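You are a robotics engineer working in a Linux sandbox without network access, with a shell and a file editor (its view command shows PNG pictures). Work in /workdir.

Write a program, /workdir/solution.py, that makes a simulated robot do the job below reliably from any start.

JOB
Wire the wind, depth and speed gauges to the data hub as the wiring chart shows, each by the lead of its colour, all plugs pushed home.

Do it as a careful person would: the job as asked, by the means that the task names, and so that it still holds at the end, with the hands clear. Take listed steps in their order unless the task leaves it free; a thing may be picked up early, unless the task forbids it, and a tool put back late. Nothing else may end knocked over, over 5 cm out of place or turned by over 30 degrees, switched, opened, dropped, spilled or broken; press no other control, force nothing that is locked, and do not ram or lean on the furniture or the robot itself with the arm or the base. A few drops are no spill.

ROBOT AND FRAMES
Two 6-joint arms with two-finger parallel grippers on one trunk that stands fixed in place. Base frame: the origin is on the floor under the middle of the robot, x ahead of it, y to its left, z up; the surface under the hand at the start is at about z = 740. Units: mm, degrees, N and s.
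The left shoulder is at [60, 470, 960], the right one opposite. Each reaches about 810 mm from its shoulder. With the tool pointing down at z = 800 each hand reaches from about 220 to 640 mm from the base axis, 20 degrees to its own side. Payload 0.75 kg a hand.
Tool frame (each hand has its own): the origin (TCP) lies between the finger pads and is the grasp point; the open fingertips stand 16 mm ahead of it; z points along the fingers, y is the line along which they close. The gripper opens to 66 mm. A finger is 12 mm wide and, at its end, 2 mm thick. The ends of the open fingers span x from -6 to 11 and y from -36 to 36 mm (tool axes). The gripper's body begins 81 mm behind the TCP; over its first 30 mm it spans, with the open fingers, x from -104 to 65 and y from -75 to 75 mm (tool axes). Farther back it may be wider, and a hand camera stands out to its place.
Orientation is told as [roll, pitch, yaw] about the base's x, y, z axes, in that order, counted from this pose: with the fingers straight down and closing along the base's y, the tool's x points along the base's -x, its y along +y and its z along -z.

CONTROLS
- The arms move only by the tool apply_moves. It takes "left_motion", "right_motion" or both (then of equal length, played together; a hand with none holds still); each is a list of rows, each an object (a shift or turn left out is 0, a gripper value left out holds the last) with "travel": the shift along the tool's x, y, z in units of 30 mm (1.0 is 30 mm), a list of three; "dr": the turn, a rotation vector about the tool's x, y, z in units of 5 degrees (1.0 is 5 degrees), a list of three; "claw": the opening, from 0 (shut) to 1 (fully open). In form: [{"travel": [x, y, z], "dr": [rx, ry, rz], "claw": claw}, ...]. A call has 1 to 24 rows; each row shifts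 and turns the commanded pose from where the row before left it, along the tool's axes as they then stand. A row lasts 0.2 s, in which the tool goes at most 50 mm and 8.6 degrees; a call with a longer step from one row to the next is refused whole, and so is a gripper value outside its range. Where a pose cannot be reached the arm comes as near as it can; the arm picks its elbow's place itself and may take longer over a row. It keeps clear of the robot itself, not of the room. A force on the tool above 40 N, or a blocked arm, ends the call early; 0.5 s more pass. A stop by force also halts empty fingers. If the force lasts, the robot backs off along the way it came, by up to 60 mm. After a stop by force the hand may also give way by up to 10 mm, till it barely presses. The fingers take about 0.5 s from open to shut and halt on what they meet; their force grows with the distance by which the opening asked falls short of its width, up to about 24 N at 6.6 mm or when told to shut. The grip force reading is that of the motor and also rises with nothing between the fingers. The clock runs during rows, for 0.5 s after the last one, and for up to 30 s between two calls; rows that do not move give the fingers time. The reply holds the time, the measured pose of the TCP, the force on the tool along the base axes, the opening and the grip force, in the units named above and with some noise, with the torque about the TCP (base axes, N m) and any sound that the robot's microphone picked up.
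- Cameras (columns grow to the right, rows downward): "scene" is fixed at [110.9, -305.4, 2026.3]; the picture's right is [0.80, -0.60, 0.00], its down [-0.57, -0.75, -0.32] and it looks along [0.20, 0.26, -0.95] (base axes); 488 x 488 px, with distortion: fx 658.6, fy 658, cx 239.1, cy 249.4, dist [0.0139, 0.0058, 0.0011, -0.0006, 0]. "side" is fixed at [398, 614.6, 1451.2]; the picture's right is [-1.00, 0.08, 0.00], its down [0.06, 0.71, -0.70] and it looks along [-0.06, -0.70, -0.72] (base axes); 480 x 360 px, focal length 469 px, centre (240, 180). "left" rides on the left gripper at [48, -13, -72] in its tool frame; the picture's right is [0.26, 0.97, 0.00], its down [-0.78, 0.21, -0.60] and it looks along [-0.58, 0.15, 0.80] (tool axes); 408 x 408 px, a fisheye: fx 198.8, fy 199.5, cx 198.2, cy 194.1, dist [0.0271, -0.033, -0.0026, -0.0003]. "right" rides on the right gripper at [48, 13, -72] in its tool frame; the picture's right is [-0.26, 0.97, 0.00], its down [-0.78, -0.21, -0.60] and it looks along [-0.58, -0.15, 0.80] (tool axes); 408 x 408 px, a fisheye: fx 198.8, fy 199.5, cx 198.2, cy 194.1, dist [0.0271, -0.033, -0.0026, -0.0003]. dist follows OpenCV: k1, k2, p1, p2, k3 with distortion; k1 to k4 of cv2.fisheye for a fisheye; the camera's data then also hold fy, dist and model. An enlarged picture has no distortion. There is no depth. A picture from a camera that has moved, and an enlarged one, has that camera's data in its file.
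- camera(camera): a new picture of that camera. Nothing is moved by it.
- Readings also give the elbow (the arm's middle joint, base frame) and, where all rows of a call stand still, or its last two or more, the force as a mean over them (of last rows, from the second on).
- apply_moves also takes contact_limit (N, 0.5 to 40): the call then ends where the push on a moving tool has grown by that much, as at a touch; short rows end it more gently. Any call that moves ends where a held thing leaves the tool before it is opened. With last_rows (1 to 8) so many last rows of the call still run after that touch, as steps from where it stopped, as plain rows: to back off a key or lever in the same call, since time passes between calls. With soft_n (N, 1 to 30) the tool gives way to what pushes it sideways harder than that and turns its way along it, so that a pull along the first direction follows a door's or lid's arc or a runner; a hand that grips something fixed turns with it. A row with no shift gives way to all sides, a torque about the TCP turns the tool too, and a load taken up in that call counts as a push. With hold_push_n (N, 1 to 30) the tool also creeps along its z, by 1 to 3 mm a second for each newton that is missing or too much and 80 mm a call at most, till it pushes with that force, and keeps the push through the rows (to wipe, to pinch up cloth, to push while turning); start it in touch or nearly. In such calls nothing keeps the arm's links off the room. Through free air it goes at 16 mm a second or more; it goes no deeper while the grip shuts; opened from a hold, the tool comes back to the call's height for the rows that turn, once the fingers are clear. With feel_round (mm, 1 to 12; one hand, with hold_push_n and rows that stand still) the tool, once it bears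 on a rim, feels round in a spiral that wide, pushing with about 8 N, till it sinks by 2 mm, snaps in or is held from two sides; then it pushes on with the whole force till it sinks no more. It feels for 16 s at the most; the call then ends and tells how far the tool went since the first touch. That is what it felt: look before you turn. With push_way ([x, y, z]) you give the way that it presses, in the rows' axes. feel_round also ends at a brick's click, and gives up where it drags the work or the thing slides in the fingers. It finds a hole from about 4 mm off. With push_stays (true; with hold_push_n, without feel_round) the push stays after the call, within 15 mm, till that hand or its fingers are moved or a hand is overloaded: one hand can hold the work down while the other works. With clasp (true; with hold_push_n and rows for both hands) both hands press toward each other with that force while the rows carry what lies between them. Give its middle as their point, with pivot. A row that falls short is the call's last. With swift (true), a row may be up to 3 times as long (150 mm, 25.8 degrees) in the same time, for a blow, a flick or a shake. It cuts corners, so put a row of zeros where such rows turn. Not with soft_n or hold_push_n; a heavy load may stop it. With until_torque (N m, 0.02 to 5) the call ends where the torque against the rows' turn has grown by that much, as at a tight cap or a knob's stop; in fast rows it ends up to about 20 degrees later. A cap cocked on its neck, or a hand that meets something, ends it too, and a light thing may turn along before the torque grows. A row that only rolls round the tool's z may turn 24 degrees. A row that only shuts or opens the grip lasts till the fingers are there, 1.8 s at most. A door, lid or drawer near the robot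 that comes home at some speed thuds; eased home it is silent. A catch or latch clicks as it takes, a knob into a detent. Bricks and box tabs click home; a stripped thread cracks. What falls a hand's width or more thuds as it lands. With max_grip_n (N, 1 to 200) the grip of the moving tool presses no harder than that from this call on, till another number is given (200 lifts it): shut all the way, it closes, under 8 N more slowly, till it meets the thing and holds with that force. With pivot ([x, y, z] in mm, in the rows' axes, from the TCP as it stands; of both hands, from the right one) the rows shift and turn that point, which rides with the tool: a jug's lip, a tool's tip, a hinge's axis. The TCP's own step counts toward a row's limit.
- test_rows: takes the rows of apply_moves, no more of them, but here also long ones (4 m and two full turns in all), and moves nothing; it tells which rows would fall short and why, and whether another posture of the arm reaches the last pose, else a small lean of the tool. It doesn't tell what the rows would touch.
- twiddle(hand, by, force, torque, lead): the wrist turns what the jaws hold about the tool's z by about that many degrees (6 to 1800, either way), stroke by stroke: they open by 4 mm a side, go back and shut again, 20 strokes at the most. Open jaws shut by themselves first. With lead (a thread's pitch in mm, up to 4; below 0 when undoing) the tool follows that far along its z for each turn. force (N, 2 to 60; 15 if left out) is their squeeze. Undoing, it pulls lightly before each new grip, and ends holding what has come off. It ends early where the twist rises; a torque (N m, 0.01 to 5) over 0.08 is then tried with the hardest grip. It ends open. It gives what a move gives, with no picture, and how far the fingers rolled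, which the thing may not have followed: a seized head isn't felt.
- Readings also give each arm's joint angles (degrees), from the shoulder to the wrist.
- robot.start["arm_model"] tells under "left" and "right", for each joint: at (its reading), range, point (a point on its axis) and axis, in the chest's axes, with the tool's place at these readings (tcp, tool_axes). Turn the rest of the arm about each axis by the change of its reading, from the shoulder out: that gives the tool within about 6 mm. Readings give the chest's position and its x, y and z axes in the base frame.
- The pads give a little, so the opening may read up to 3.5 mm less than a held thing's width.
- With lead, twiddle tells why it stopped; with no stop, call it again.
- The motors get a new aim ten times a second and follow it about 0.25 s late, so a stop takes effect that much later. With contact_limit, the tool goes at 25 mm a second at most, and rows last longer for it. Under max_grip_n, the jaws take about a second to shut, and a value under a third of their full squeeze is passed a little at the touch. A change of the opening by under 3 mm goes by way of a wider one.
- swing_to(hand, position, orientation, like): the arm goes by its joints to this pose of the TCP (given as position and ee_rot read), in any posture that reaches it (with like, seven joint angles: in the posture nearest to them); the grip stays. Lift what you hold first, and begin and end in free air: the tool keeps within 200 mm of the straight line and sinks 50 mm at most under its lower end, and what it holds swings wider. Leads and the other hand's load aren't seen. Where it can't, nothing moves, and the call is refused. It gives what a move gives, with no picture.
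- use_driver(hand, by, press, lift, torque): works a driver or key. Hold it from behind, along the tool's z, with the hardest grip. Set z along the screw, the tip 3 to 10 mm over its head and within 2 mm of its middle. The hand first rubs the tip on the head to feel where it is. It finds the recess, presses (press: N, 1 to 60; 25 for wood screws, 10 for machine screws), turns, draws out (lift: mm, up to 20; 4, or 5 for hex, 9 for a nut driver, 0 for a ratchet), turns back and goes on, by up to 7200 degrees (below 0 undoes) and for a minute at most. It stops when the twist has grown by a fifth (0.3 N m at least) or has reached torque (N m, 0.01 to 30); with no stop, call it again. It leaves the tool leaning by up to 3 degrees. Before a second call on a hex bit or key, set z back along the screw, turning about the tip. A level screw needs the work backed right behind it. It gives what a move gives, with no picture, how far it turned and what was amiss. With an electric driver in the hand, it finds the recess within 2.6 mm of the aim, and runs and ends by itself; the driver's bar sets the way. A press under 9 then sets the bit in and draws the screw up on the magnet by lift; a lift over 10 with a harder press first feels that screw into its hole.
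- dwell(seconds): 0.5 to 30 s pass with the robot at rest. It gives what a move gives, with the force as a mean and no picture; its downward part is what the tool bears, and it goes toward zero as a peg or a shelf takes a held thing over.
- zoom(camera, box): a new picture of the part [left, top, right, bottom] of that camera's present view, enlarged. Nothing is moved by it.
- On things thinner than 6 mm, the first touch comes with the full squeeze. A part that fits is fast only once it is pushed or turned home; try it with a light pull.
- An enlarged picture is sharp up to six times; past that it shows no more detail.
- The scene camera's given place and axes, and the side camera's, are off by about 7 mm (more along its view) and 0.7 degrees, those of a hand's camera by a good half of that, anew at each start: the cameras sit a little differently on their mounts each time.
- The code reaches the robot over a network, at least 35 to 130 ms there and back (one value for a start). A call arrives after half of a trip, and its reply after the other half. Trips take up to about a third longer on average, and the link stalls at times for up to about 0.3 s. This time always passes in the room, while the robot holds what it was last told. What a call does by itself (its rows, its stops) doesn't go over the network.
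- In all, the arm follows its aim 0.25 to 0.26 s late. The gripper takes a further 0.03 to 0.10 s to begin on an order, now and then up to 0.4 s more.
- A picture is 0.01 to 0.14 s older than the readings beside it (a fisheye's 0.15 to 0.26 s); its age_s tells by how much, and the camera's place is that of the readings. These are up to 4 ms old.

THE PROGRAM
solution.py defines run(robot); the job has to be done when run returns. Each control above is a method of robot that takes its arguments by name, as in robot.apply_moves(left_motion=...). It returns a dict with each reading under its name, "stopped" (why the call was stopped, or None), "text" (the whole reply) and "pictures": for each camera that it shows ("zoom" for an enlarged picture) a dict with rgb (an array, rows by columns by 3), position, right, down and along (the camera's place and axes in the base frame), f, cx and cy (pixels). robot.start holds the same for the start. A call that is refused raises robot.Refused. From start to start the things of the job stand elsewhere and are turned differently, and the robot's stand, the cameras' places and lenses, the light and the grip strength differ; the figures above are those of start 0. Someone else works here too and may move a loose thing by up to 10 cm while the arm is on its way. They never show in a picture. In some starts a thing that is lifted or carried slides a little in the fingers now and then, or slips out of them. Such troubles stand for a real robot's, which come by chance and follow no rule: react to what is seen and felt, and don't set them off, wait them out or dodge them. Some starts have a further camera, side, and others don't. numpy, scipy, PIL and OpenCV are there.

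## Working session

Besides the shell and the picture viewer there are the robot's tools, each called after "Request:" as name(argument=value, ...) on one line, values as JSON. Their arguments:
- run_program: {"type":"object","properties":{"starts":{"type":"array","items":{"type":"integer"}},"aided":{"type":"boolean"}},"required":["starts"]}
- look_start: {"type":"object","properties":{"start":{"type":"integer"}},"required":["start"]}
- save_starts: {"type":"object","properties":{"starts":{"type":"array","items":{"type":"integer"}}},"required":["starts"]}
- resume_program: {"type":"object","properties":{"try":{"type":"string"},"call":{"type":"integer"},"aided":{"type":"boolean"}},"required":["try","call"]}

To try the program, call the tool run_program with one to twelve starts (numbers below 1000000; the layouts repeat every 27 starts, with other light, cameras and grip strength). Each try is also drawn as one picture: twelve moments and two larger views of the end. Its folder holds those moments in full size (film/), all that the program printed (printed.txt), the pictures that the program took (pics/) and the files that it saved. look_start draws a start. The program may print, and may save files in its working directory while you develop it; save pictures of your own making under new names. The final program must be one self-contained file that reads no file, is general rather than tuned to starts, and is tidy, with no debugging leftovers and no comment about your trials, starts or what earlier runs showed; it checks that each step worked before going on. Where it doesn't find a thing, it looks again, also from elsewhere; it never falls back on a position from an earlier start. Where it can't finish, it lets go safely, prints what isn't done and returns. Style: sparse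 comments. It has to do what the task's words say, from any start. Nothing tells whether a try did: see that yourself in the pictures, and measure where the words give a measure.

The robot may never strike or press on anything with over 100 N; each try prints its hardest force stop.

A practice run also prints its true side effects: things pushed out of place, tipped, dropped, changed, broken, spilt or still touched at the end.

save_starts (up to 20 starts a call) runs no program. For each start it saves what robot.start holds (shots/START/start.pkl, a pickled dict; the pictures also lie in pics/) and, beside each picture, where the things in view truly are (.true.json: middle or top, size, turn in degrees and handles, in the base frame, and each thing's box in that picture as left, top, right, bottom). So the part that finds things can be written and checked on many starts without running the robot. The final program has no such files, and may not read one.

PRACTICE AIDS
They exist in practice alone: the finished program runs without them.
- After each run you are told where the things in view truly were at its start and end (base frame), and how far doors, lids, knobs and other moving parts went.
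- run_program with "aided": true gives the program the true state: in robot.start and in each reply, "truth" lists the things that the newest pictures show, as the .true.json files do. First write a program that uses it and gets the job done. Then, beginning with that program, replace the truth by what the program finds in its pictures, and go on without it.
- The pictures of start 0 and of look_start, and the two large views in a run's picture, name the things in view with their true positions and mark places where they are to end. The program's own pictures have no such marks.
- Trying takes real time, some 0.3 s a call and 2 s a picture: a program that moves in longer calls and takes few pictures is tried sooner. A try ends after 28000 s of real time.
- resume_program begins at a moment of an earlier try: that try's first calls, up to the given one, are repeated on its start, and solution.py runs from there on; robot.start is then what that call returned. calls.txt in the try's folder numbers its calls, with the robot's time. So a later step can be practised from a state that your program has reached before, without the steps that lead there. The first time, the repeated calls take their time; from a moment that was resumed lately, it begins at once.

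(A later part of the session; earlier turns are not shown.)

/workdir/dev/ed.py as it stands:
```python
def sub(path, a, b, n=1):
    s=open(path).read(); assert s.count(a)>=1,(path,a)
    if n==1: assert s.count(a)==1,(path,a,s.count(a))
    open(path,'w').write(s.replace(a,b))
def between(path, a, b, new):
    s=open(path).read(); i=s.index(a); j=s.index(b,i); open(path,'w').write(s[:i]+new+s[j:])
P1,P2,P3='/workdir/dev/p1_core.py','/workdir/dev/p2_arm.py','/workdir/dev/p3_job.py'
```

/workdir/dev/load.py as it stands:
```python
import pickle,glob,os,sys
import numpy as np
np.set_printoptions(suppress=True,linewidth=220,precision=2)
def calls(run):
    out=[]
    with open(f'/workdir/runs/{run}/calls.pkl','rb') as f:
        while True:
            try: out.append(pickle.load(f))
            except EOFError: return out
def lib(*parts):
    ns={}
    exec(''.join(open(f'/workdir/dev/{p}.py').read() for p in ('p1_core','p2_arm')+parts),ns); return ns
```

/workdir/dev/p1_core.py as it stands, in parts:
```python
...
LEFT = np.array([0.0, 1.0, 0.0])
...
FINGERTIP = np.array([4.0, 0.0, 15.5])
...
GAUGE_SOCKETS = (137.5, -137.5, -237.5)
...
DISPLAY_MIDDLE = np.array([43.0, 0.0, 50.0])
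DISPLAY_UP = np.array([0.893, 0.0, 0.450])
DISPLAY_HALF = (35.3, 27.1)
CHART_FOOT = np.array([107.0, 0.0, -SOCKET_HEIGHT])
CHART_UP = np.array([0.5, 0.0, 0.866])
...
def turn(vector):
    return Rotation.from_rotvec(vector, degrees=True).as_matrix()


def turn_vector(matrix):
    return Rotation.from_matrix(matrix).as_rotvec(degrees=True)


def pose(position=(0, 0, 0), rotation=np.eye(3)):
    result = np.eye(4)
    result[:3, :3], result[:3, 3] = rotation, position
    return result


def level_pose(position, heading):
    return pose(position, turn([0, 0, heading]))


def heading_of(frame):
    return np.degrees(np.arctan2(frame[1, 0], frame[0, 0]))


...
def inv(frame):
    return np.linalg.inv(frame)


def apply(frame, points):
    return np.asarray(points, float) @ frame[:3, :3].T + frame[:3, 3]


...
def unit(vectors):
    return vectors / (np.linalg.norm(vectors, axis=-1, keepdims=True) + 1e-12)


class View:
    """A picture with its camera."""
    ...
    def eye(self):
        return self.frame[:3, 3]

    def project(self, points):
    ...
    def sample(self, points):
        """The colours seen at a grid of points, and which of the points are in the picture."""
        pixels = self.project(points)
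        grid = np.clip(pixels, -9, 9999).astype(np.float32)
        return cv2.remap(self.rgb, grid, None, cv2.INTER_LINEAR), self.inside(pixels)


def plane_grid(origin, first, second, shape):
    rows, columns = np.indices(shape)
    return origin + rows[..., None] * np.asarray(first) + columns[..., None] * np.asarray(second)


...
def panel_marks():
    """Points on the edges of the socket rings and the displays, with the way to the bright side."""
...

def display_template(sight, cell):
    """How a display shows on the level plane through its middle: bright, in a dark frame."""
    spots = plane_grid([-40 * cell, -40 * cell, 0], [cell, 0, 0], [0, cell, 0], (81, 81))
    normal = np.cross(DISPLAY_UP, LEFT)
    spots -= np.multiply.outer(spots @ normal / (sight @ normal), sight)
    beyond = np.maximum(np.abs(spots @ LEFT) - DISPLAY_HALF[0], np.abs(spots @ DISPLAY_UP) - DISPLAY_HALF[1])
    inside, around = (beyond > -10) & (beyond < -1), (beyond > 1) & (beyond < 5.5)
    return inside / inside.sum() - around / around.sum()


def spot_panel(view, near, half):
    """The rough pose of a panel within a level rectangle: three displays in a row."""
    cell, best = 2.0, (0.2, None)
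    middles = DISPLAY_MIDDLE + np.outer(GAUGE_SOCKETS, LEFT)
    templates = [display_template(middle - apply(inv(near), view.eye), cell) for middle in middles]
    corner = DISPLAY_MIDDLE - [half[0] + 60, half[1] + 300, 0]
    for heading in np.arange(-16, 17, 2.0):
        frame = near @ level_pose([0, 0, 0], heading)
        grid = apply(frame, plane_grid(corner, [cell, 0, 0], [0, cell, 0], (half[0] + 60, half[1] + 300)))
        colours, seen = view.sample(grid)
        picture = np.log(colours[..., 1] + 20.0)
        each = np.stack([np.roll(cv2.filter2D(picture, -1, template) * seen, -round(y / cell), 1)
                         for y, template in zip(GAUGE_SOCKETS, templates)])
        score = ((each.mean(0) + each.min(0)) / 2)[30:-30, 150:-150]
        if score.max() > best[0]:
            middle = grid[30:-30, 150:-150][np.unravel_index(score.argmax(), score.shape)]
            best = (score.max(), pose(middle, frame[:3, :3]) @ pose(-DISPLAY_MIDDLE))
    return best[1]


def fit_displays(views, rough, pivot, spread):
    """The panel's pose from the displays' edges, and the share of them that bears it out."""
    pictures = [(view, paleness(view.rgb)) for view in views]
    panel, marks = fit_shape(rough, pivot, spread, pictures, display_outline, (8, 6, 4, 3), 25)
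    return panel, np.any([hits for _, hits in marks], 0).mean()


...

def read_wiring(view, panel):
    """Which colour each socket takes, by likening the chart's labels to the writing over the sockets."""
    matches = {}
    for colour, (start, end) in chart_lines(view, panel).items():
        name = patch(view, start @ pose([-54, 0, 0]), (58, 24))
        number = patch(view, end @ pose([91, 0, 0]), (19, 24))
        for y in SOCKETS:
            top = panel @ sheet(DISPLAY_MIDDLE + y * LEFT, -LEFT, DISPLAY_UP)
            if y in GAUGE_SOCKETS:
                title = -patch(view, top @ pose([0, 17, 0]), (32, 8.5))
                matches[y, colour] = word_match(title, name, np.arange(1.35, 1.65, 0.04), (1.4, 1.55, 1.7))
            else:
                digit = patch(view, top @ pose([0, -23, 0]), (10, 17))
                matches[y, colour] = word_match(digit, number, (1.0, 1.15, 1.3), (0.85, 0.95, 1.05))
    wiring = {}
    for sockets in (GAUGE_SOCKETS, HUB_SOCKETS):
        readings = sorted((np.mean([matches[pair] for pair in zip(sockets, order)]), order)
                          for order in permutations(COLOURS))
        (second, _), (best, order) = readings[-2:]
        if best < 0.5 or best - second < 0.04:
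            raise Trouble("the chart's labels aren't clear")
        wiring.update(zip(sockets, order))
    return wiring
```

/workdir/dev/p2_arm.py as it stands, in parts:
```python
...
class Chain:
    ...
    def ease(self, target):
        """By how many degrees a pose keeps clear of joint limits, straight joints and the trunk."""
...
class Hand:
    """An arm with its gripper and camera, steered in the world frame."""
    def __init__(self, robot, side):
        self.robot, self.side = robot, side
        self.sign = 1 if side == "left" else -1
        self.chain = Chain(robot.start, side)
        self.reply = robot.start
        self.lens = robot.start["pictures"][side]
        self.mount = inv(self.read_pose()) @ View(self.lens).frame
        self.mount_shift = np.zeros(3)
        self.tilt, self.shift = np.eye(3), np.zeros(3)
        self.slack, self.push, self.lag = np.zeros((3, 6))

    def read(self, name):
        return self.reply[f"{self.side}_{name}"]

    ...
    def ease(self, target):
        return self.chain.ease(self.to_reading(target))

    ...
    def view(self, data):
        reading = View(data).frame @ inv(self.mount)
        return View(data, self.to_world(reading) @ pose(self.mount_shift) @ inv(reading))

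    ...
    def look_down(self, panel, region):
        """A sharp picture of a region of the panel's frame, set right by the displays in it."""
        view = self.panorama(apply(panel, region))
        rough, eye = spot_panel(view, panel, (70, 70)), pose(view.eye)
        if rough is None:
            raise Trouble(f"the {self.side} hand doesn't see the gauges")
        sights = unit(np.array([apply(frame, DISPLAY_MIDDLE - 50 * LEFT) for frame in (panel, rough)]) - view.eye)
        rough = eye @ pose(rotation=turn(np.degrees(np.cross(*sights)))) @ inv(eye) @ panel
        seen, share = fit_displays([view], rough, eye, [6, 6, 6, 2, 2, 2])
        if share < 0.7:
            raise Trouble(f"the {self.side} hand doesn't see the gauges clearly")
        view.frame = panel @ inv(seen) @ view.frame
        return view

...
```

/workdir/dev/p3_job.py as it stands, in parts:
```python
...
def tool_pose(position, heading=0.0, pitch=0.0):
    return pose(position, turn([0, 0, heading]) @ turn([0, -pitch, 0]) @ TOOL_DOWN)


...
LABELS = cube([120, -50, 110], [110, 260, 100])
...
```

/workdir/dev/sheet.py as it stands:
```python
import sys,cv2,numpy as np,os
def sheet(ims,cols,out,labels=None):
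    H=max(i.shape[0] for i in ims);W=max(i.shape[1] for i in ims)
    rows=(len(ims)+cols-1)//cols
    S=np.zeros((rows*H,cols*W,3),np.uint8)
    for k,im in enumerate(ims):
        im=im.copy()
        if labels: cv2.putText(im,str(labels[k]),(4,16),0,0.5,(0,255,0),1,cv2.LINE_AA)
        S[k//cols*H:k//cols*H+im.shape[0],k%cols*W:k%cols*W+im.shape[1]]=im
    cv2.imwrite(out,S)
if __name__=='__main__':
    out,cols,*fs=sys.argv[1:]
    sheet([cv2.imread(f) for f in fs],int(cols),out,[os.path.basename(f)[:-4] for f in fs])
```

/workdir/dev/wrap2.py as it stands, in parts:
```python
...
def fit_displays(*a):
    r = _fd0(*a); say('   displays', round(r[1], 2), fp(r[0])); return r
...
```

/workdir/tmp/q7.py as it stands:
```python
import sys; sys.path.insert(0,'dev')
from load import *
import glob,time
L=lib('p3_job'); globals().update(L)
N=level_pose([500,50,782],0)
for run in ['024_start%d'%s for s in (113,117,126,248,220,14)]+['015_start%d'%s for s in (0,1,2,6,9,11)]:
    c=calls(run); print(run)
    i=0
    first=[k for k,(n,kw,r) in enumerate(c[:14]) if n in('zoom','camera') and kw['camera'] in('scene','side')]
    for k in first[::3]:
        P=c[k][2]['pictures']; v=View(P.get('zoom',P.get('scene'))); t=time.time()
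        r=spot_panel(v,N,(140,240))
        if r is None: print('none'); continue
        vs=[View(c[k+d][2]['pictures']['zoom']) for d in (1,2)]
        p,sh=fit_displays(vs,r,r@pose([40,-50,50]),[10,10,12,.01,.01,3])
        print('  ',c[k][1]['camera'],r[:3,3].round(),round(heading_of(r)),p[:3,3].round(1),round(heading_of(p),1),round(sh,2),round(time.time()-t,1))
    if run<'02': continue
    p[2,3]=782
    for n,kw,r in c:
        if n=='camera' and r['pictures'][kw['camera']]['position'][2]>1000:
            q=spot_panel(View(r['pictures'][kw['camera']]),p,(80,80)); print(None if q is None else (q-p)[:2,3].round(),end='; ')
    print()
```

View /workdir/tmp/s.png

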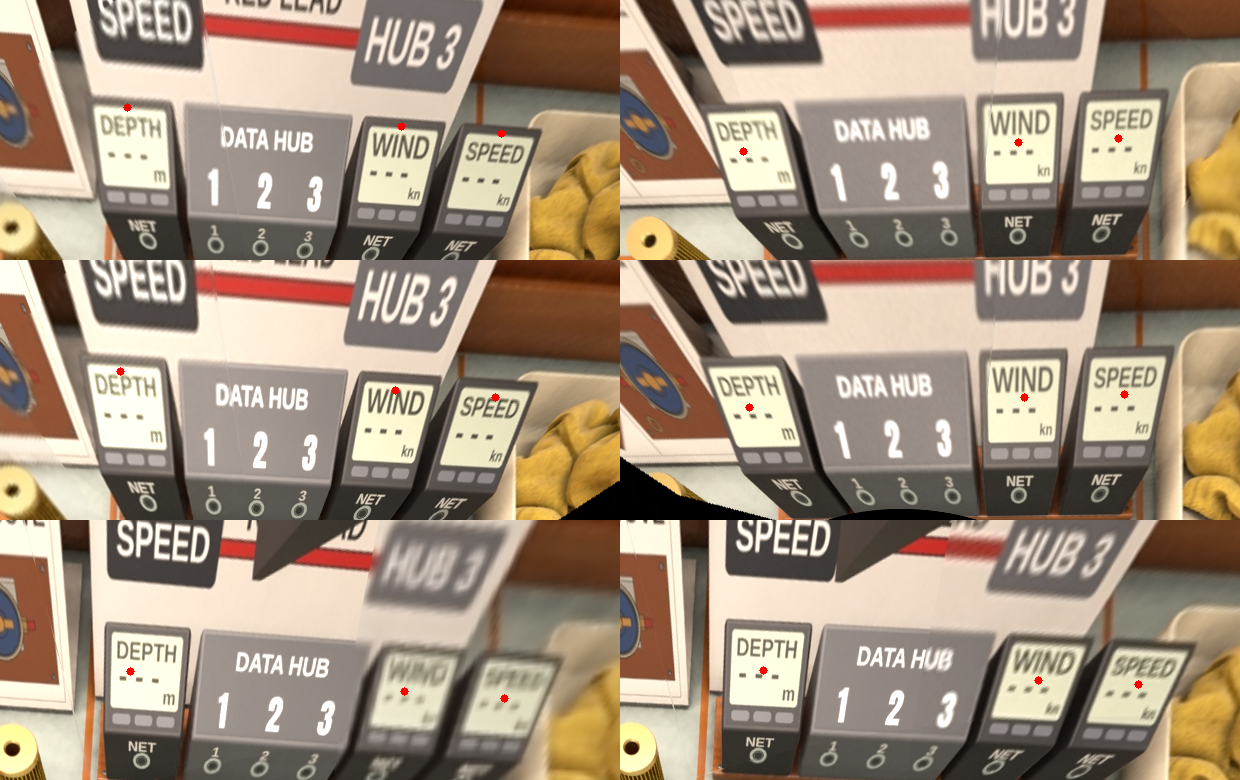

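```bash
cd /workdir; python3 - <<'E'
import sys; sys.path.insert(0,'/workdir/dev')
from ed import *
between(P1,'def spot_panel(','def fit_displays','''def spot_panel(view, near, half):
    """The rough pose of a panel within a level rectangle: three displays in a row."""
    cell, best = 2.0, (0.2, None)
    templates = [display_template(middle - apply(inv(near), view.eye), cell) for middle in DISPLAYS]
    corner = DISPLAY_MIDDLE - [half[0] + 60, half[1] + 300, 0]
    for heading in np.arange(-16, 17, 2.0):
        frame = near @ level_pose([0, 0, 0], heading)
        grid = apply(frame, plane_grid(corner, [cell, 0, 0], [0, cell, 0], (half[0] + 60, half[1] + 300)))
        colours, seen = view.sample(grid)
        picture = np.log(colours[..., 1] + 20.0)
        each = [np.roll(cv2.filter2D(picture, -1, template) * seen, -round(y / cell), 1)
                for y, template in zip(GAUGE_SOCKETS, templates)]
        loose = [cv2.dilate(likeness, np.ones((5, 9))) for likeness in each]
        score = np.mean([*loose, np.min(loose, 0), np.mean(each, 0)], 0)[30:-30, 150:-150]
        if score.max() > best[0]:
            middle = grid[30:-30, 150:-150][np.unravel_index(score.argmax(), score.shape)]
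            best = (score.max(), pose(middle, frame[:3, :3]) @ pose(-DISPLAY_MIDDLE))
    return best[1]


''')
sub(P1,'DISPLAY_UP = np.array','DISPLAYS = DISPLAY_MIDDLE + np.outer(GAUGE_SOCKETS, LEFT)\nDISPLAY_UP = np.array')
sub(P2,'''        sights = unit(np.array([apply(frame, DISPLAY_MIDDLE - 50 * LEFT) for frame in (panel, rough)]) - view.eye)
        rough = eye @ pose(rotation=turn(np.degrees(np.cross(*sights)))) @ inv(eye) @ panel
''','''        skew = Rotation.align_vectors(*(unit(apply(frame, DISPLAYS) - view.eye) for frame in (rough, panel)))[0]
        rough = eye @ pose(rotation=skew.as_matrix()) @ inv(eye) @ panel
''')
E
cat > tmp/z5.py <<'E'
import sys; sys.path.insert(0,'dev')
from load import *
L=lib('p3_job'); globals().update(L)
W={55.0: "yellow", -137.5: "yellow", 0.0: "blue", 137.5: "blue", -55.0: "red", -237.5: "red"}
src=open('dev/p1_core.py').read(); src=src[src.index('def read_wiring'):].replace("        if best < 0.5","        print(round(best,2),round(best-second,2),end='; ')\n        if best < 0.5"); exec(src,L)
class H:
    side='x'
for f in sorted(glob.glob(f'{sys.argv[1]}/dbg/*pano.pkl')):
    d,P=pickle.load(open(f,'rb')); v=View.__new__(View); v.__dict__=d; v.rgb=np.float32(v.rgb)
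    h=H(); h.panorama=lambda p: v; F=v.frame.copy()
    print(f.split('/')[-3],f[-13:-9],end=' ')
    fd=fit_displays
    def fd2(*a):
        r=fd(*a); print('share',round(r[1],2),end=' '); return r
    L['fit_displays']=fd2
    try:
        Hand.look_down(h,P,LABELS); print((v.frame-F)[:3,3].round(1),turn_vector(v.frame[:3,:3]@F[:3,:3].T).round(1),end=' ')
        if v.frame[2,2]>-0.25: print(L['read_wiring'](v,P)==W,end='')
    except Trouble as e: print(e,end='')
    print()
E
python3 tmp/z5.py 'tmp/rp/025*'; python3 tmp/q7.py 2>&1 | grep -v "^0" | head -40
```

```text
025_start113 0004 share 0.57 the x hand doesn't see the gauges clearly
025_start113 0006 share 1.0 [ 2.1 -2.2  0.4] [ 0.   0.4 -0.3] 0.94 0.23; 0.88 0.09; True
025_start113 0009 share 0.6 the x hand doesn't see the gauges clearly
025_start113 0011 share 1.0 [ 2.1 -1.7 -0.7] [ 0.   0.2 -0.4] 0.95 0.25; 0.88 0.1; True
025_start113 0014 share 0.54 the x hand doesn't see the gauges clearly
025_start113 0016 share 0.58 the x hand doesn't see the gauges clearly
025_start117 0004 share 1.0 [1.  0.9 0.3] [-1.  -1.2  1.5] 0.94 0.24; 0.93 0.1; True
025_start117 0007 share 1.0 [ 1.9  2.8 -1.9] [-1.3  0.3 -0.3] 0.96 0.26; 0.87 0.09; True
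025_start117 0010 share 1.0 [ 0.4 -0.8  0.6] [-0.9 -1.2  1. ] 0.95 0.26; 0.92 0.1; True
025_start117 0013 share 1.0 [ 1.7  2.1 -2.2] [-1.6  0.4 -0.7] 0.97 0.27; 0.87 0.1; True
025_start117 0016 share 0.99 [ 2.5  6.3 -1.6] [-0.3 -0.9  2.4] 
025_start117 0018 share 0.97 [-1.3  1.7  0.5] [ 0.8 -0.1  0.8] 
025_start117 0027 share 1.0 [3.7 2.7 2.1] [0.5 0.  2.4] 
025_start14 0004 share 1.0 [-0.7 -0.2  1.2] [-1.4 -1.4  2.2] 0.94 0.24; 0.88 0.1; True
025_start14 0006 share 0.99 [ 0.6 -0.8  1.2] [ 1.  -0.5 -0.3] 0.95 0.25; 0.87 0.08; True
025_start14 0009 share 0.54 the x hand doesn't see the gauges clearly
025_start14 0011 share 1.0 [-0.3 -0.2  0.6] [ 1.  -0.5  0.2] 0.96 0.26; 0.86 0.09; True
025_start14 0021 share 0.98 [ 2.7  4.5 -0.8] [-0.8 -1.   3.2] 
025_start14 0023 share 1.0 [2.2 3.5 1.6] [ 0.1 -0.5  3. ] 
025_start14 0025 share 1.0 [ 2.2 -1.3  1.2] [-0.2 -0.4 -1.5] 
025_start162 0004 share 1.0 [3.4 0.1 0. ] [-0.1 -0.1  0.3] 0.9 0.19; 0.91 0.08; True
025_start162 0007 share 1.0 [ 1.8 -0.8  1.5] [ 0.3 -0.6 -1.5] 0.95 0.24; 0.88 0.08; True
025_start162 0010 share 1.0 [ 2.7 -0.2 -0.4] [-0.  -0.1  0.2] 0.92 0.22; 0.94 0.09; True
025_start162 0013 share 1.0 [0.6 0.7 1.5] [-0.  -0.6 -1.2] 0.95 0.26; 0.88 0.08; True
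025_start162 0016 share 0.72 [1.  2.2 0.4] [-0.3 -0.4  0.4] 
025_start162 0018 share 0.98 [ 2.8 -0.4  3.8] [ 0.  -0.   0.6] 
025_start23 0004 share 1.0 [ 3.1 -0.4 -0.2] [-0.2  1.1 -0.7] 0.9 0.2; 0.95 0.08; True
025_start23 0007 share 1.0 [-0.2 -2.6  0.1] [0.7 0.4 0.8] 0.95 0.25; 0.87 0.1; True
025_start23 0010 share 1.0 [ 3.4  0.5 -1.2] [-0.5  0.7 -0.6] 0.93 0.22; 0.94 0.1; True
025_start23 0013 share 1.0 [ 0.2 -2.7 -1.1] [1.  0.1 1.1] 0.97 0.27; 0.88 0.1; True
025_start23 0023 share 0.43 the x hand doesn't see the gauges clearly
025_start248 0004 share 0.61 the x hand doesn't see the gauges clearly
025_start248 0006 share 1.0 [ 3.1 -2.   0.1] [ 0.   0.3 -0.4] 0.93 0.21; 0.89 0.08; True
025_start248 0009 share 0.6 the x hand doesn't see the gauges clearly
025_start248 0011 share 0.99 [ 2.2 -0.2 -0.6] [-0.1  0.1 -0.6] 0.95 0.24; 0.89 0.09; True
025_start248 0014 share 0.48 the x hand doesn't see the gauges clearly
025_start248 0016 share 0.64 the x hand doesn't see the gauges clearly
   scene [528.  58. 782.] 0 [532.1  56.1 776.1] 1.0 1.0 0.4
[ -8. -15.]; [-14.   8.]; [-17. -10.]; [-26.   8.]; [  1. -22.]; [-28.   7.]; [-10. -19.]; [-26.   5.]; 
   scene [508. 110. 782.] 0 [519.2  93.8 774.7] -1.0 1.0 0.4
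   side [528. 104. 782.] 0 [524.9 105.7 786.9] -0.4 1.0 0.4
[-52.  15.]; [10.  2.]; [-51.  17.]; [-4.  4.]; [-42.  -9.]; [-28. -15.]; [ 32. -18.]; 
   scene [510.  44. 782.] 0 [511.9  48.9 777.6] 0.7 0.91 0.4
[-27.  53.]; [-60.  94.]; [-95.  38.]; [-82. -45.]; [-57.  55.]; [-13.  44.]; 
   scene [532.  62. 782.] 0 [528.2  61.2 782.6] 0.7 1.0 0.4
[  6. -13.]; [ 6. -0.]; [ 24. -19.]; [ 6. -0.]; [  9. -15.]; [-8. -4.]; [  6. -16.]; [-8. -4.]; 
   scene [538. 102. 782.] 0 [527.5 109.  788.1] 0.9 0.85 0.4
[-21. -14.]; [ -0. -12.]; [-18. -14.]; [-77. -10.]; [-19. -10.]; [ -7. -13.]; [ -8. -12.]; 
   scene [524.  54. 782.] 0 [523.4  53.3 787.2] 0.1 1.0 0.4
[-49.  24.]; [-67. -10.]; [-48.  25.]; [-86. -23.]; [-18.  16.]; [-40.  -4.]; 
   scene [532.  48. 782.] 0 [532.9  49.5 776.3] -0.2 1.0 0.4
   scene [526.  40. 782.] 0 [517.9  41.  798. ] 0.2 1.0 0.4
   scene [538.  64. 782.] 0 [535.1  63.8 783.7] 0.3 1.0 0.4
   scene [536. 104. 782.] 0 [535.4 104.2 778.7] -0.1 1.0 0.4
   scene [536. 104. 782.] 0 [535.4 104.3 778.6] -0.1 1.0 0.4
   scene [524. 110. 782.] 0 [523.6 111.  780.2] -0.1 1.0 0.4
   scene [512.  46. 782.] 0 [519.4  46.5 760. ] -0.4 1.0 0.4
```

```bash
cd /workdir; cat > tmp/z6.py <<'E'
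import sys; sys.path.insert(0,'dev')
from load import *
import sheet as SH
L=lib('p3_job'); globals().update(L)
ims=[]
for f in ['113/dbg/0004','113/dbg/0014','14/dbg/0009','23/dbg/0023','248/dbg/0016','162/dbg/0016']:
    d,P=pickle.load(open(f'tmp/rp/025_start{f}_pano.pkl','rb')); v=View.__new__(View); v.__dict__=d; v.rgb=np.float32(v.rgb)
    r=spot_panel(v,P,(70,70)); eye=pose(v.eye)
    skew = Rotation.align_vectors(*(unit(apply(frame, DISPLAYS) - v.eye) for frame in (r, P)))[0]
    rough = eye @ pose(rotation=skew.as_matrix()) @ inv(eye) @ P
    seen,sh=fit_displays([v],rough,eye,[6,6,6,2,2,2])
    g=apply(P,plane_grid([180,260,50],[-.8,0,0],[0,-.8,0],(300,775))); im=np.uint8(np.clip(v.sample(g)[0],0,255))[...,::-1].copy()
    pts=panel_marks()[0]; pts=pts[pts[:,0]>1]
    for T,col in ((rough,(0,0,255)),(seen,(255,0,0))):
        q=apply(inv(P)@T,pts); e=apply(inv(P),v.eye); q=e+(q-e)*((50-e[2])/(q[:,2]-e[2]))[:,None]
        for p in q: cv2.circle(im,(int((260-p[1])/.8),int((180-p[0])/.8)),1,col,-1)
    ims.append(im)
SH.sheet(ims,2,'tmp/s.png')
E
python3 tmp/z6.py
```

```text
(no output)
```

View /workdir/tmp/s.png

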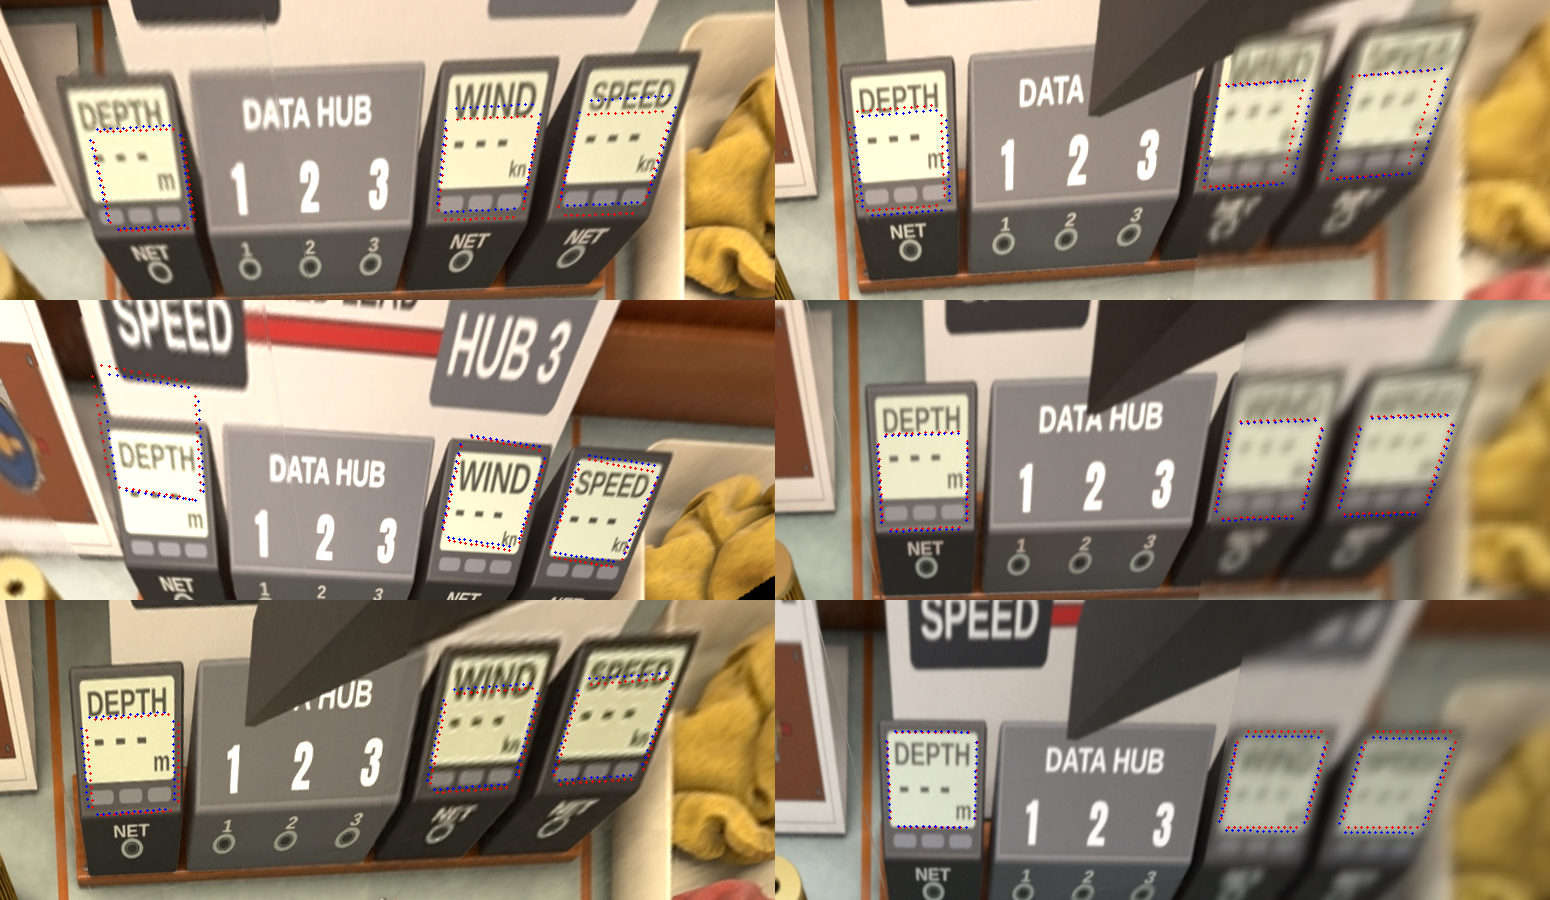

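```bash
cd /workdir; cat > tmp/z7.py <<'E'
import sys; sys.path.insert(0,'dev')
from load import *
src=''.join(open(f'dev/{p}.py').read() for p in ('p1_core','p2_arm','p3_job'))
V={'base':[], 'full':[("(beyond > -10) & (beyond < -1)","beyond < -1")],
 'fullclose':[("(beyond > -10) & (beyond < -1)","beyond < -1"),("picture = np.log(colours[..., 1] + 20.0)","picture = np.log(cv2.dilate(colours[..., 1], np.ones((1, 3))) + 20.0)")],
 'fulllin':[("(beyond > -10) & (beyond < -1)","beyond < -1"),("picture = np.log(colours[..., 1] + 20.0)","picture = colours[..., 1] / 110.0")],
 'bandclose':[("picture = np.log(colours[..., 1] + 20.0)","picture = np.log(cv2.morphologyEx(colours[..., 1], cv2.MORPH_CLOSE, np.ones((1, 4))) + 20.0)")],
 'fullclose2':[("(beyond > -10) & (beyond < -1)","beyond < -1"),("picture = np.log(colours[..., 1] + 20.0)","picture = np.log(cv2.morphologyEx(colours[..., 1], cv2.MORPH_CLOSE, np.ones((1, 4))) + 20.0)")],
}
pan=[pickle.load(open(f,'rb')) for f in sorted(glob.glob('tmp/rp/025*/dbg/*pano.pkl'))]
for name in sys.argv[1:]:
    s=src
    for a,b in V[name]: assert a in s; s=s.replace(a,b)
    L={}; exec(s,L); globals().update(L); out=[]
    for d,P in pan:
        v=View.__new__(View); v.__dict__=dict(d); v.rgb=np.float32(v.rgb)
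        r=spot_panel(v,P,(70,70)); eye=pose(v.eye)
        if r is None: out.append(0); continue
        skew = Rotation.align_vectors(*(unit(apply(frame, DISPLAYS) - v.eye) for frame in (r, P)))[0]
        out.append(fit_displays([v],eye @ pose(rotation=skew.as_matrix()) @ inv(eye) @ P,eye,[6,6,6,2,2,2])[1])
    print(name,'hand',np.sort(out)[:12].round(2))
    out=[]
    for run in ['024_start%d'%s for s in (113,117,126,248,220,14)]+['025_start162','025_start23']+['015_start%d'%s for s in (0,1,2,6,9,11)]:
        c=[]
        with open(f'runs/{run}/calls.pkl','rb') as f:
            for _ in range(9): c.append(pickle.load(f))
        first=[k for k,(n,kw,r) in enumerate(c) if n in('zoom','camera') and kw['camera'] in('scene','side')]
        for k in first[:-2:3]:
            P=c[k][2]['pictures']; v=View(P.get('zoom',P.get('scene')))
            r=spot_panel(v,pose([500,50,782]),(140,240))
            if r is None: out.append(0); continue
            out.append(fit_displays([View(c[k+d][2]['pictures']['zoom']) for d in (1,2)],r,r@pose([40,-50,50]),[10,10,12,.01,.01,3])[1])
    print(name,'fixed',np.sort(out).round(2))
E
python3 tmp/z7.py base full fullclose & python3 tmp/z7.py fulllin bandclose fullclose2; wait
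```

```text
fulllin hand [0.33 0.56 0.56 0.68 0.69 0.7  0.7  0.72 0.72 0.74 0.97 0.98]
fulllin fixed [0.85 0.91 1.   1.   1.   1.   1.   1.   1.   1.   1.   1.   1.   1.   1.   1.  ]
bandclose hand [0.38 0.39 0.4  0.43 0.49 0.58 0.72 0.72 0.72 0.97 0.98 0.98]
bandclose fixed [0.86 0.91 1.   1.   1.   1.   1.   1.   1.   1.   1.   1.   1.   1.   1.   1.  ]
fullclose2 hand [0.33 0.35 0.36 0.38 0.39 0.45 0.47 0.49 0.61 0.72 0.72 0.97]
fullclose2 fixed [0.86 0.91 1.   1.   1.   1.   1.   1.   1.   1.   1.   1.   1.   1.   1.   1.  ]
base hand [0.43 0.48 0.54 0.54 0.57 0.58 0.6  0.6  0.61 0.64 0.72 0.97]
base fixed [0.85 0.91 1.   1.   1.   1.   1.   1.   1.   1.   1.   1.   1.   1.   1.   1.  ]
full hand [0.36 0.36 0.4  0.51 0.54 0.55 0.57 0.6  0.6  0.6  0.61 0.97]
full fixed [0.85 0.91 1.   1.   1.   1.   1.   1.   1.   1.   1.   1.   1.   1.   1.   1.  ]
fullclose hand [0.35 0.36 0.45 0.45 0.48 0.51 0.59 0.6  0.6  0.6  0.61 0.97]
fullclose fixed [0.71 0.91 1.   1.   1.   1.   1.   1.   1.   1.   1.   1.   1.   1.   1.   1.  ]
```

```bash
cd /workdir; python3 - <<'E'
import sys; sys.path.insert(0,'/workdir/dev')
from ed import *
between(P1,'def display_template(','def fit_displays','''def display_template(sight, plane, cell):
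    """How a display shows on a plane through its middle: bright, in a dark frame."""
    spots = plane_grid([-30 * cell, -30 * cell, 0], [cell, 0, 0], [0, cell, 0], (61, 61)) @ plane[:3, :3].T
    normal = np.cross(DISPLAY_UP, LEFT)
    spots -= np.multiply.outer(spots @ normal / (sight @ normal), sight)
    beyond = np.maximum(np.abs(spots @ LEFT) - DISPLAY_HALF[0], np.abs(spots @ DISPLAY_UP) - DISPLAY_HALF[1])
    inside, around = (beyond > -10) & (beyond < -1), (beyond > 1) & (beyond < 5.5)
    return inside / inside.sum() - around / around.sum()


def spot_panel(view, near, half, lean=0.0):
    """The rough pose of the panel, sought in a rectangle that leans so far: three displays in a row."""
    cell, best = 2.0, (0.2, None)
    plane = pose(DISPLAY_MIDDLE, turn(-lean * LEFT))
    templates = [display_template(middle - apply(inv(near), view.eye), plane, cell) for middle in DISPLAYS]
    spots = plane_grid([-half[0] - 60, -half[1] - 300, 0], [cell, 0, 0], [0, cell, 0], np.add(half, (60, 300)))
    for heading in np.arange(-16, 17, 2.0):
        frame = near @ plane @ level_pose([0, 0, 0], heading)
        colours, seen = view.sample(apply(frame, spots))
        picture = np.log(colours[..., 1] + 20.0)
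        each = [np.roll(cv2.filter2D(picture, -1, template) * seen, -round(y / cell), 1)
                for y, template in zip(GAUGE_SOCKETS, templates)]
        loose = [cv2.dilate(likeness, np.ones((3, 7))) for likeness in each]
        score = np.mean([*loose, np.min(loose, 0), np.mean(each, 0)], 0)[30:-30, 150:-150]
        if score.max() > best[0]:
            shift = spots[30:-30, 150:-150][np.unravel_index(score.argmax(), score.shape)]
            best = (score.max(), frame @ pose(shift) @ inv(plane))
    return best[1]


''')
sub(P2,"spot_panel(view, panel, (70, 70)), pose(view.eye)","spot_panel(view, panel, (70, 70), lean=50), pose(view.eye)")
E
sed -i 's/r=spot_panel(v,P,(70,70)); eye/r=spot_panel(v,P,(70,70),50); eye/' tmp/z7.py tmp/z6.py
python3 tmp/z7.py base full fullclose & python3 tmp/z7.py fulllin bandclose fullclose2; wait
```

```text
fulllin hand [0.73 0.87 0.92 0.97 0.97 0.98 0.98 0.99 0.99 0.99 1.   1.  ]
fulllin fixed [0.85 0.91 1.   1.   1.   1.   1.   1.   1.   1.   1.   1.   1.   1.   1.   1.  ]
bandclose hand [0.56 0.73 0.87 0.97 0.97 0.98 0.98 0.99 0.99 0.99 1.   1.  ]
bandclose fixed [0.85 0.91 1.   1.   1.   1.   1.   1.   1.   1.   1.   1.   1.   1.   1.   1.  ]
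fullclose2 hand [0.35 0.39 0.47 0.6  0.88 0.97 0.97 0.98 0.99 0.99 1.   1.  ]
fullclose2 fixed [0.85 0.91 1.   1.   1.   1.   1.   1.   1.   1.   1.   1.   1.   1.   1.   1.  ]
base hand [0.56 0.72 0.87 0.97 0.97 0.98 0.98 0.99 0.99 0.99 1.   1.  ]
base fixed [0.85 0.91 1.   1.   1.   1.   1.   1.   1.   1.   1.   1.   1.   1.   1.   1.  ]
full hand [0.35 0.39 0.51 0.59 0.87 0.97 0.97 0.98 0.99 0.99 1.   1.  ]
full fixed [0.85 0.91 1.   1.   1.   1.   1.   1.   1.   1.   1.   1.   1.   1.   1.   1.  ]
fullclose hand [0.35 0.39 0.47 0.59 0.72 0.87 0.97 0.97 0.98 0.99 1.   1.  ]
fullclose fixed [0.7  0.71 1.   1.   1.   1.   1.   1.   1.   1.   1.   1.   1.   1.   1.   1.  ]
```

```bash
cd /workdir; python3 - <<'E'
import sys; sys.path.insert(0,'/workdir/dev')
from ed import *
sub(P1,"inside, around = (beyond > -10) & (beyond < -1), (beyond > 1) & (beyond < 5.5)","inside, around = beyond < -1, (beyond > 1) & (beyond < 5.5)")
sub(P1,"        picture = np.log(colours[..., 1] + 20.0)\n","")
sub(P1,"cv2.filter2D(picture, -1, template) * seen","cv2.filter2D(colours[..., 1], cv2.CV_32F, template) * seen")
sub(P1,"cell, best = 2.0, (0.2, None)","cell, best = 2.0, (20, None)")
E
cat > tmp/z8.py <<'E'
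import sys; sys.path.insert(0,'dev')
from load import *
L=lib('p3_job'); globals().update(L)
class R: pass
r=R(); r.start=pickle.load(open('shots/14/start.pkl','rb'))
for side in ('left','right'):
  h=Hand(r,side)
  for back,aside,height,pitch in [(300,170,360,29),(300,130,360,26),(300,130,360,23),(270,130,360,23),(300,130,400,23),(330,130,380,26),(270,130,400,20),(250,130,330,23),(230,80,310,55),(190,80,270,60),(270,80,330,50),(230,80,310,48)]:
    st=tool_pose([-back,aside*h.sign-30,height],pitch=pitch)@level_pose([0,0,0],90-heading_of(h.mount))
    e=[round(h.ease(pose([x,y,782])@st)) for x in (515,535) for y in (0,155)]
    v=View(h.lens); v.frame=st@h.mount
    xs=np.arange(-330,0,5.)
    near=[xs[v.inside(v.project(np.stack([xs,0*xs+y*h.sign-20,0*xs-34],1)))&(np.linalg.norm(v.project(np.stack([xs,0*xs+y*h.sign-20,0*xs-34],1))-v.centre,axis=1)<232)].min() for y in (0,100,200,280)]
    tip=v.project(apply(st,FINGERTIP+[[0,14,0],[0,-14,0]]))[:,1].min()
    top=v.project(DISPLAYS+27*DISPLAY_UP)[:,1].max(); ch=v.project(CHART_FOOT+260*CHART_UP+[0,-50,0])[1]; low=v.project(DISPLAYS-27*DISPLAY_UP)[:,1].min()
    print(side,back,aside,height,pitch,'ease',e,'near',np.array(near),'finger margin deg',round((tip-top)/3.47,1),'chart',round((tip-ch)/3.47,1),'low',round(low/3.47),v.eye.round())
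E
python3 tmp/z8.py
```

```text
left 300 170 360 29 ease [28, 29, 29, 32] near [-325. -305. -300. -315.] finger margin deg 0.7 chart -15.5 low 38 [-378.  140.  398.]
left 300 130 360 26 ease [25, 28, 26, 31] near [-330. -320. -325. -330.] finger margin deg -1.4 chart -18.1 low 40 [-376.  100.  402.]
left 300 130 360 23 ease [24, 28, 24, 29] near [-330. -330. -330. -330.] finger margin deg -3.6 chart -20.7 low 43 [-374.  100.  406.]
left 270 130 360 23 ease [25, 30, 25, 32] near [-325. -310. -315. -330.] finger margin deg -1.9 chart -19.8 low 41 [-344.  100.  406.]
left 300 130 400 23 ease [15, 21, 16, 22] near [-330. -330. -330. -330.] finger margin deg -0.8 chart -17.5 low 40 [-374.  100.  446.]
left 330 130 380 26 ease [19, 22, 20, 24] near [-330. -330. -330. -330.] finger margin deg -1.5 chart -17.4 low 41 [-406.  100.  422.]
left 270 130 400 20 ease [14, 22, 14, 23] near [-330. -330. -330. -330.] finger margin deg -1.3 chart -19.0 low 40 [-341.  100.  450.]
left 250 130 330 23 ease [31, 37, 32, 39] near [-310. -295. -300. -320.] finger margin deg -3.1 chart -21.7 low 42 [-324.  100.  376.]
left 230 80 310 55 ease [38, 49, 38, 50] near [ -70.  -65.  -90. -130.] finger margin deg 20.3 chart 3.9 low 15 [-317.   50.  310.]
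left 190 80 270 60 ease [35, 43, 35, 40] near [-25. -20. -45. -95.] finger margin deg 21.3 chart 4.8 low 13 [-277.   50.  262.]
left 270 80 330 50 ease [35, 40, 37, 43] near [-135. -135. -150. -190.] finger margin deg 16.6 chart 0.6 low 21 [-357.   50.  338.]
left 230 80 310 48 ease [38, 49, 38, 50] near [-125. -120. -140. -180.] finger margin deg 15.2 chart -2.0 low 21 [-316.   50.  321.]
right 300 170 360 29 ease [29, 19, 31, 18] near [-330. -305. -300. -310.] finger margin deg 0.6 chart -16.0 low 38 [-378. -201.  399.]
right 300 130 360 26 ease [28, -3, 29, -6] near [-330. -320. -325. -330.] finger margin deg -1.5 chart -18.6 low 40 [-376. -161.  403.]
right 300 130 360 23 ease [27, -7, 28, -10] near [-330. -330. -330. -330.] finger margin deg -3.9 chart -21.2 low 43 [-374. -161.  407.]
right 270 130 360 23 ease [28, -13, 29, -21] near [-330. -315. -315. -330.] finger margin deg -2.1 chart -20.2 low 41 [-344. -161.  407.]
right 300 130 400 23 ease [19, -90, 20, -90] near [-330. -330. -330. -330.] finger margin deg -1.0 chart -18.0 low 40 [-374. -161.  447.]
right 330 130 380 26 ease [22, -15, 23, -18] near [-330. -330. -330. -330.] finger margin deg -1.7 chart -17.9 low 41 [-406. -161.  423.]
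right 270 130 400 20 ease [19, -90, 20, -90] near [-330. -330. -330. -330.] finger margin deg -1.5 chart -19.5 low 40 [-341. -161.  451.]
right 250 130 330 23 ease [35, 1, 36, -2] near [-315. -295. -295. -315.] finger margin deg -3.3 chart -22.2 low 41 [-324. -161.  377.]
right 230 80 310 55 ease [45, 8, 48, 9] near [ -75.  -65.  -80. -115.] finger margin deg 20.8 chart 3.6 low 15 [-318. -111.  311.]
right 190 80 270 60 ease [48, 10, 46, 10] near [-30. -15. -35. -80.] finger margin deg 22.0 chart 4.5 low 12 [-277. -111.  263.]
right 270 80 330 50 ease [38, 2, 41, 1] near [-140. -130. -145. -175.] finger margin deg 16.8 chart 0.3 low 20 [-357. -111.  338.]
right 230 80 310 48 ease [45, 4, 47, 1] near [-130. -120. -135. -165.] finger margin deg 15.5 chart -2.3 low 21 [-317. -111.  322.]
```

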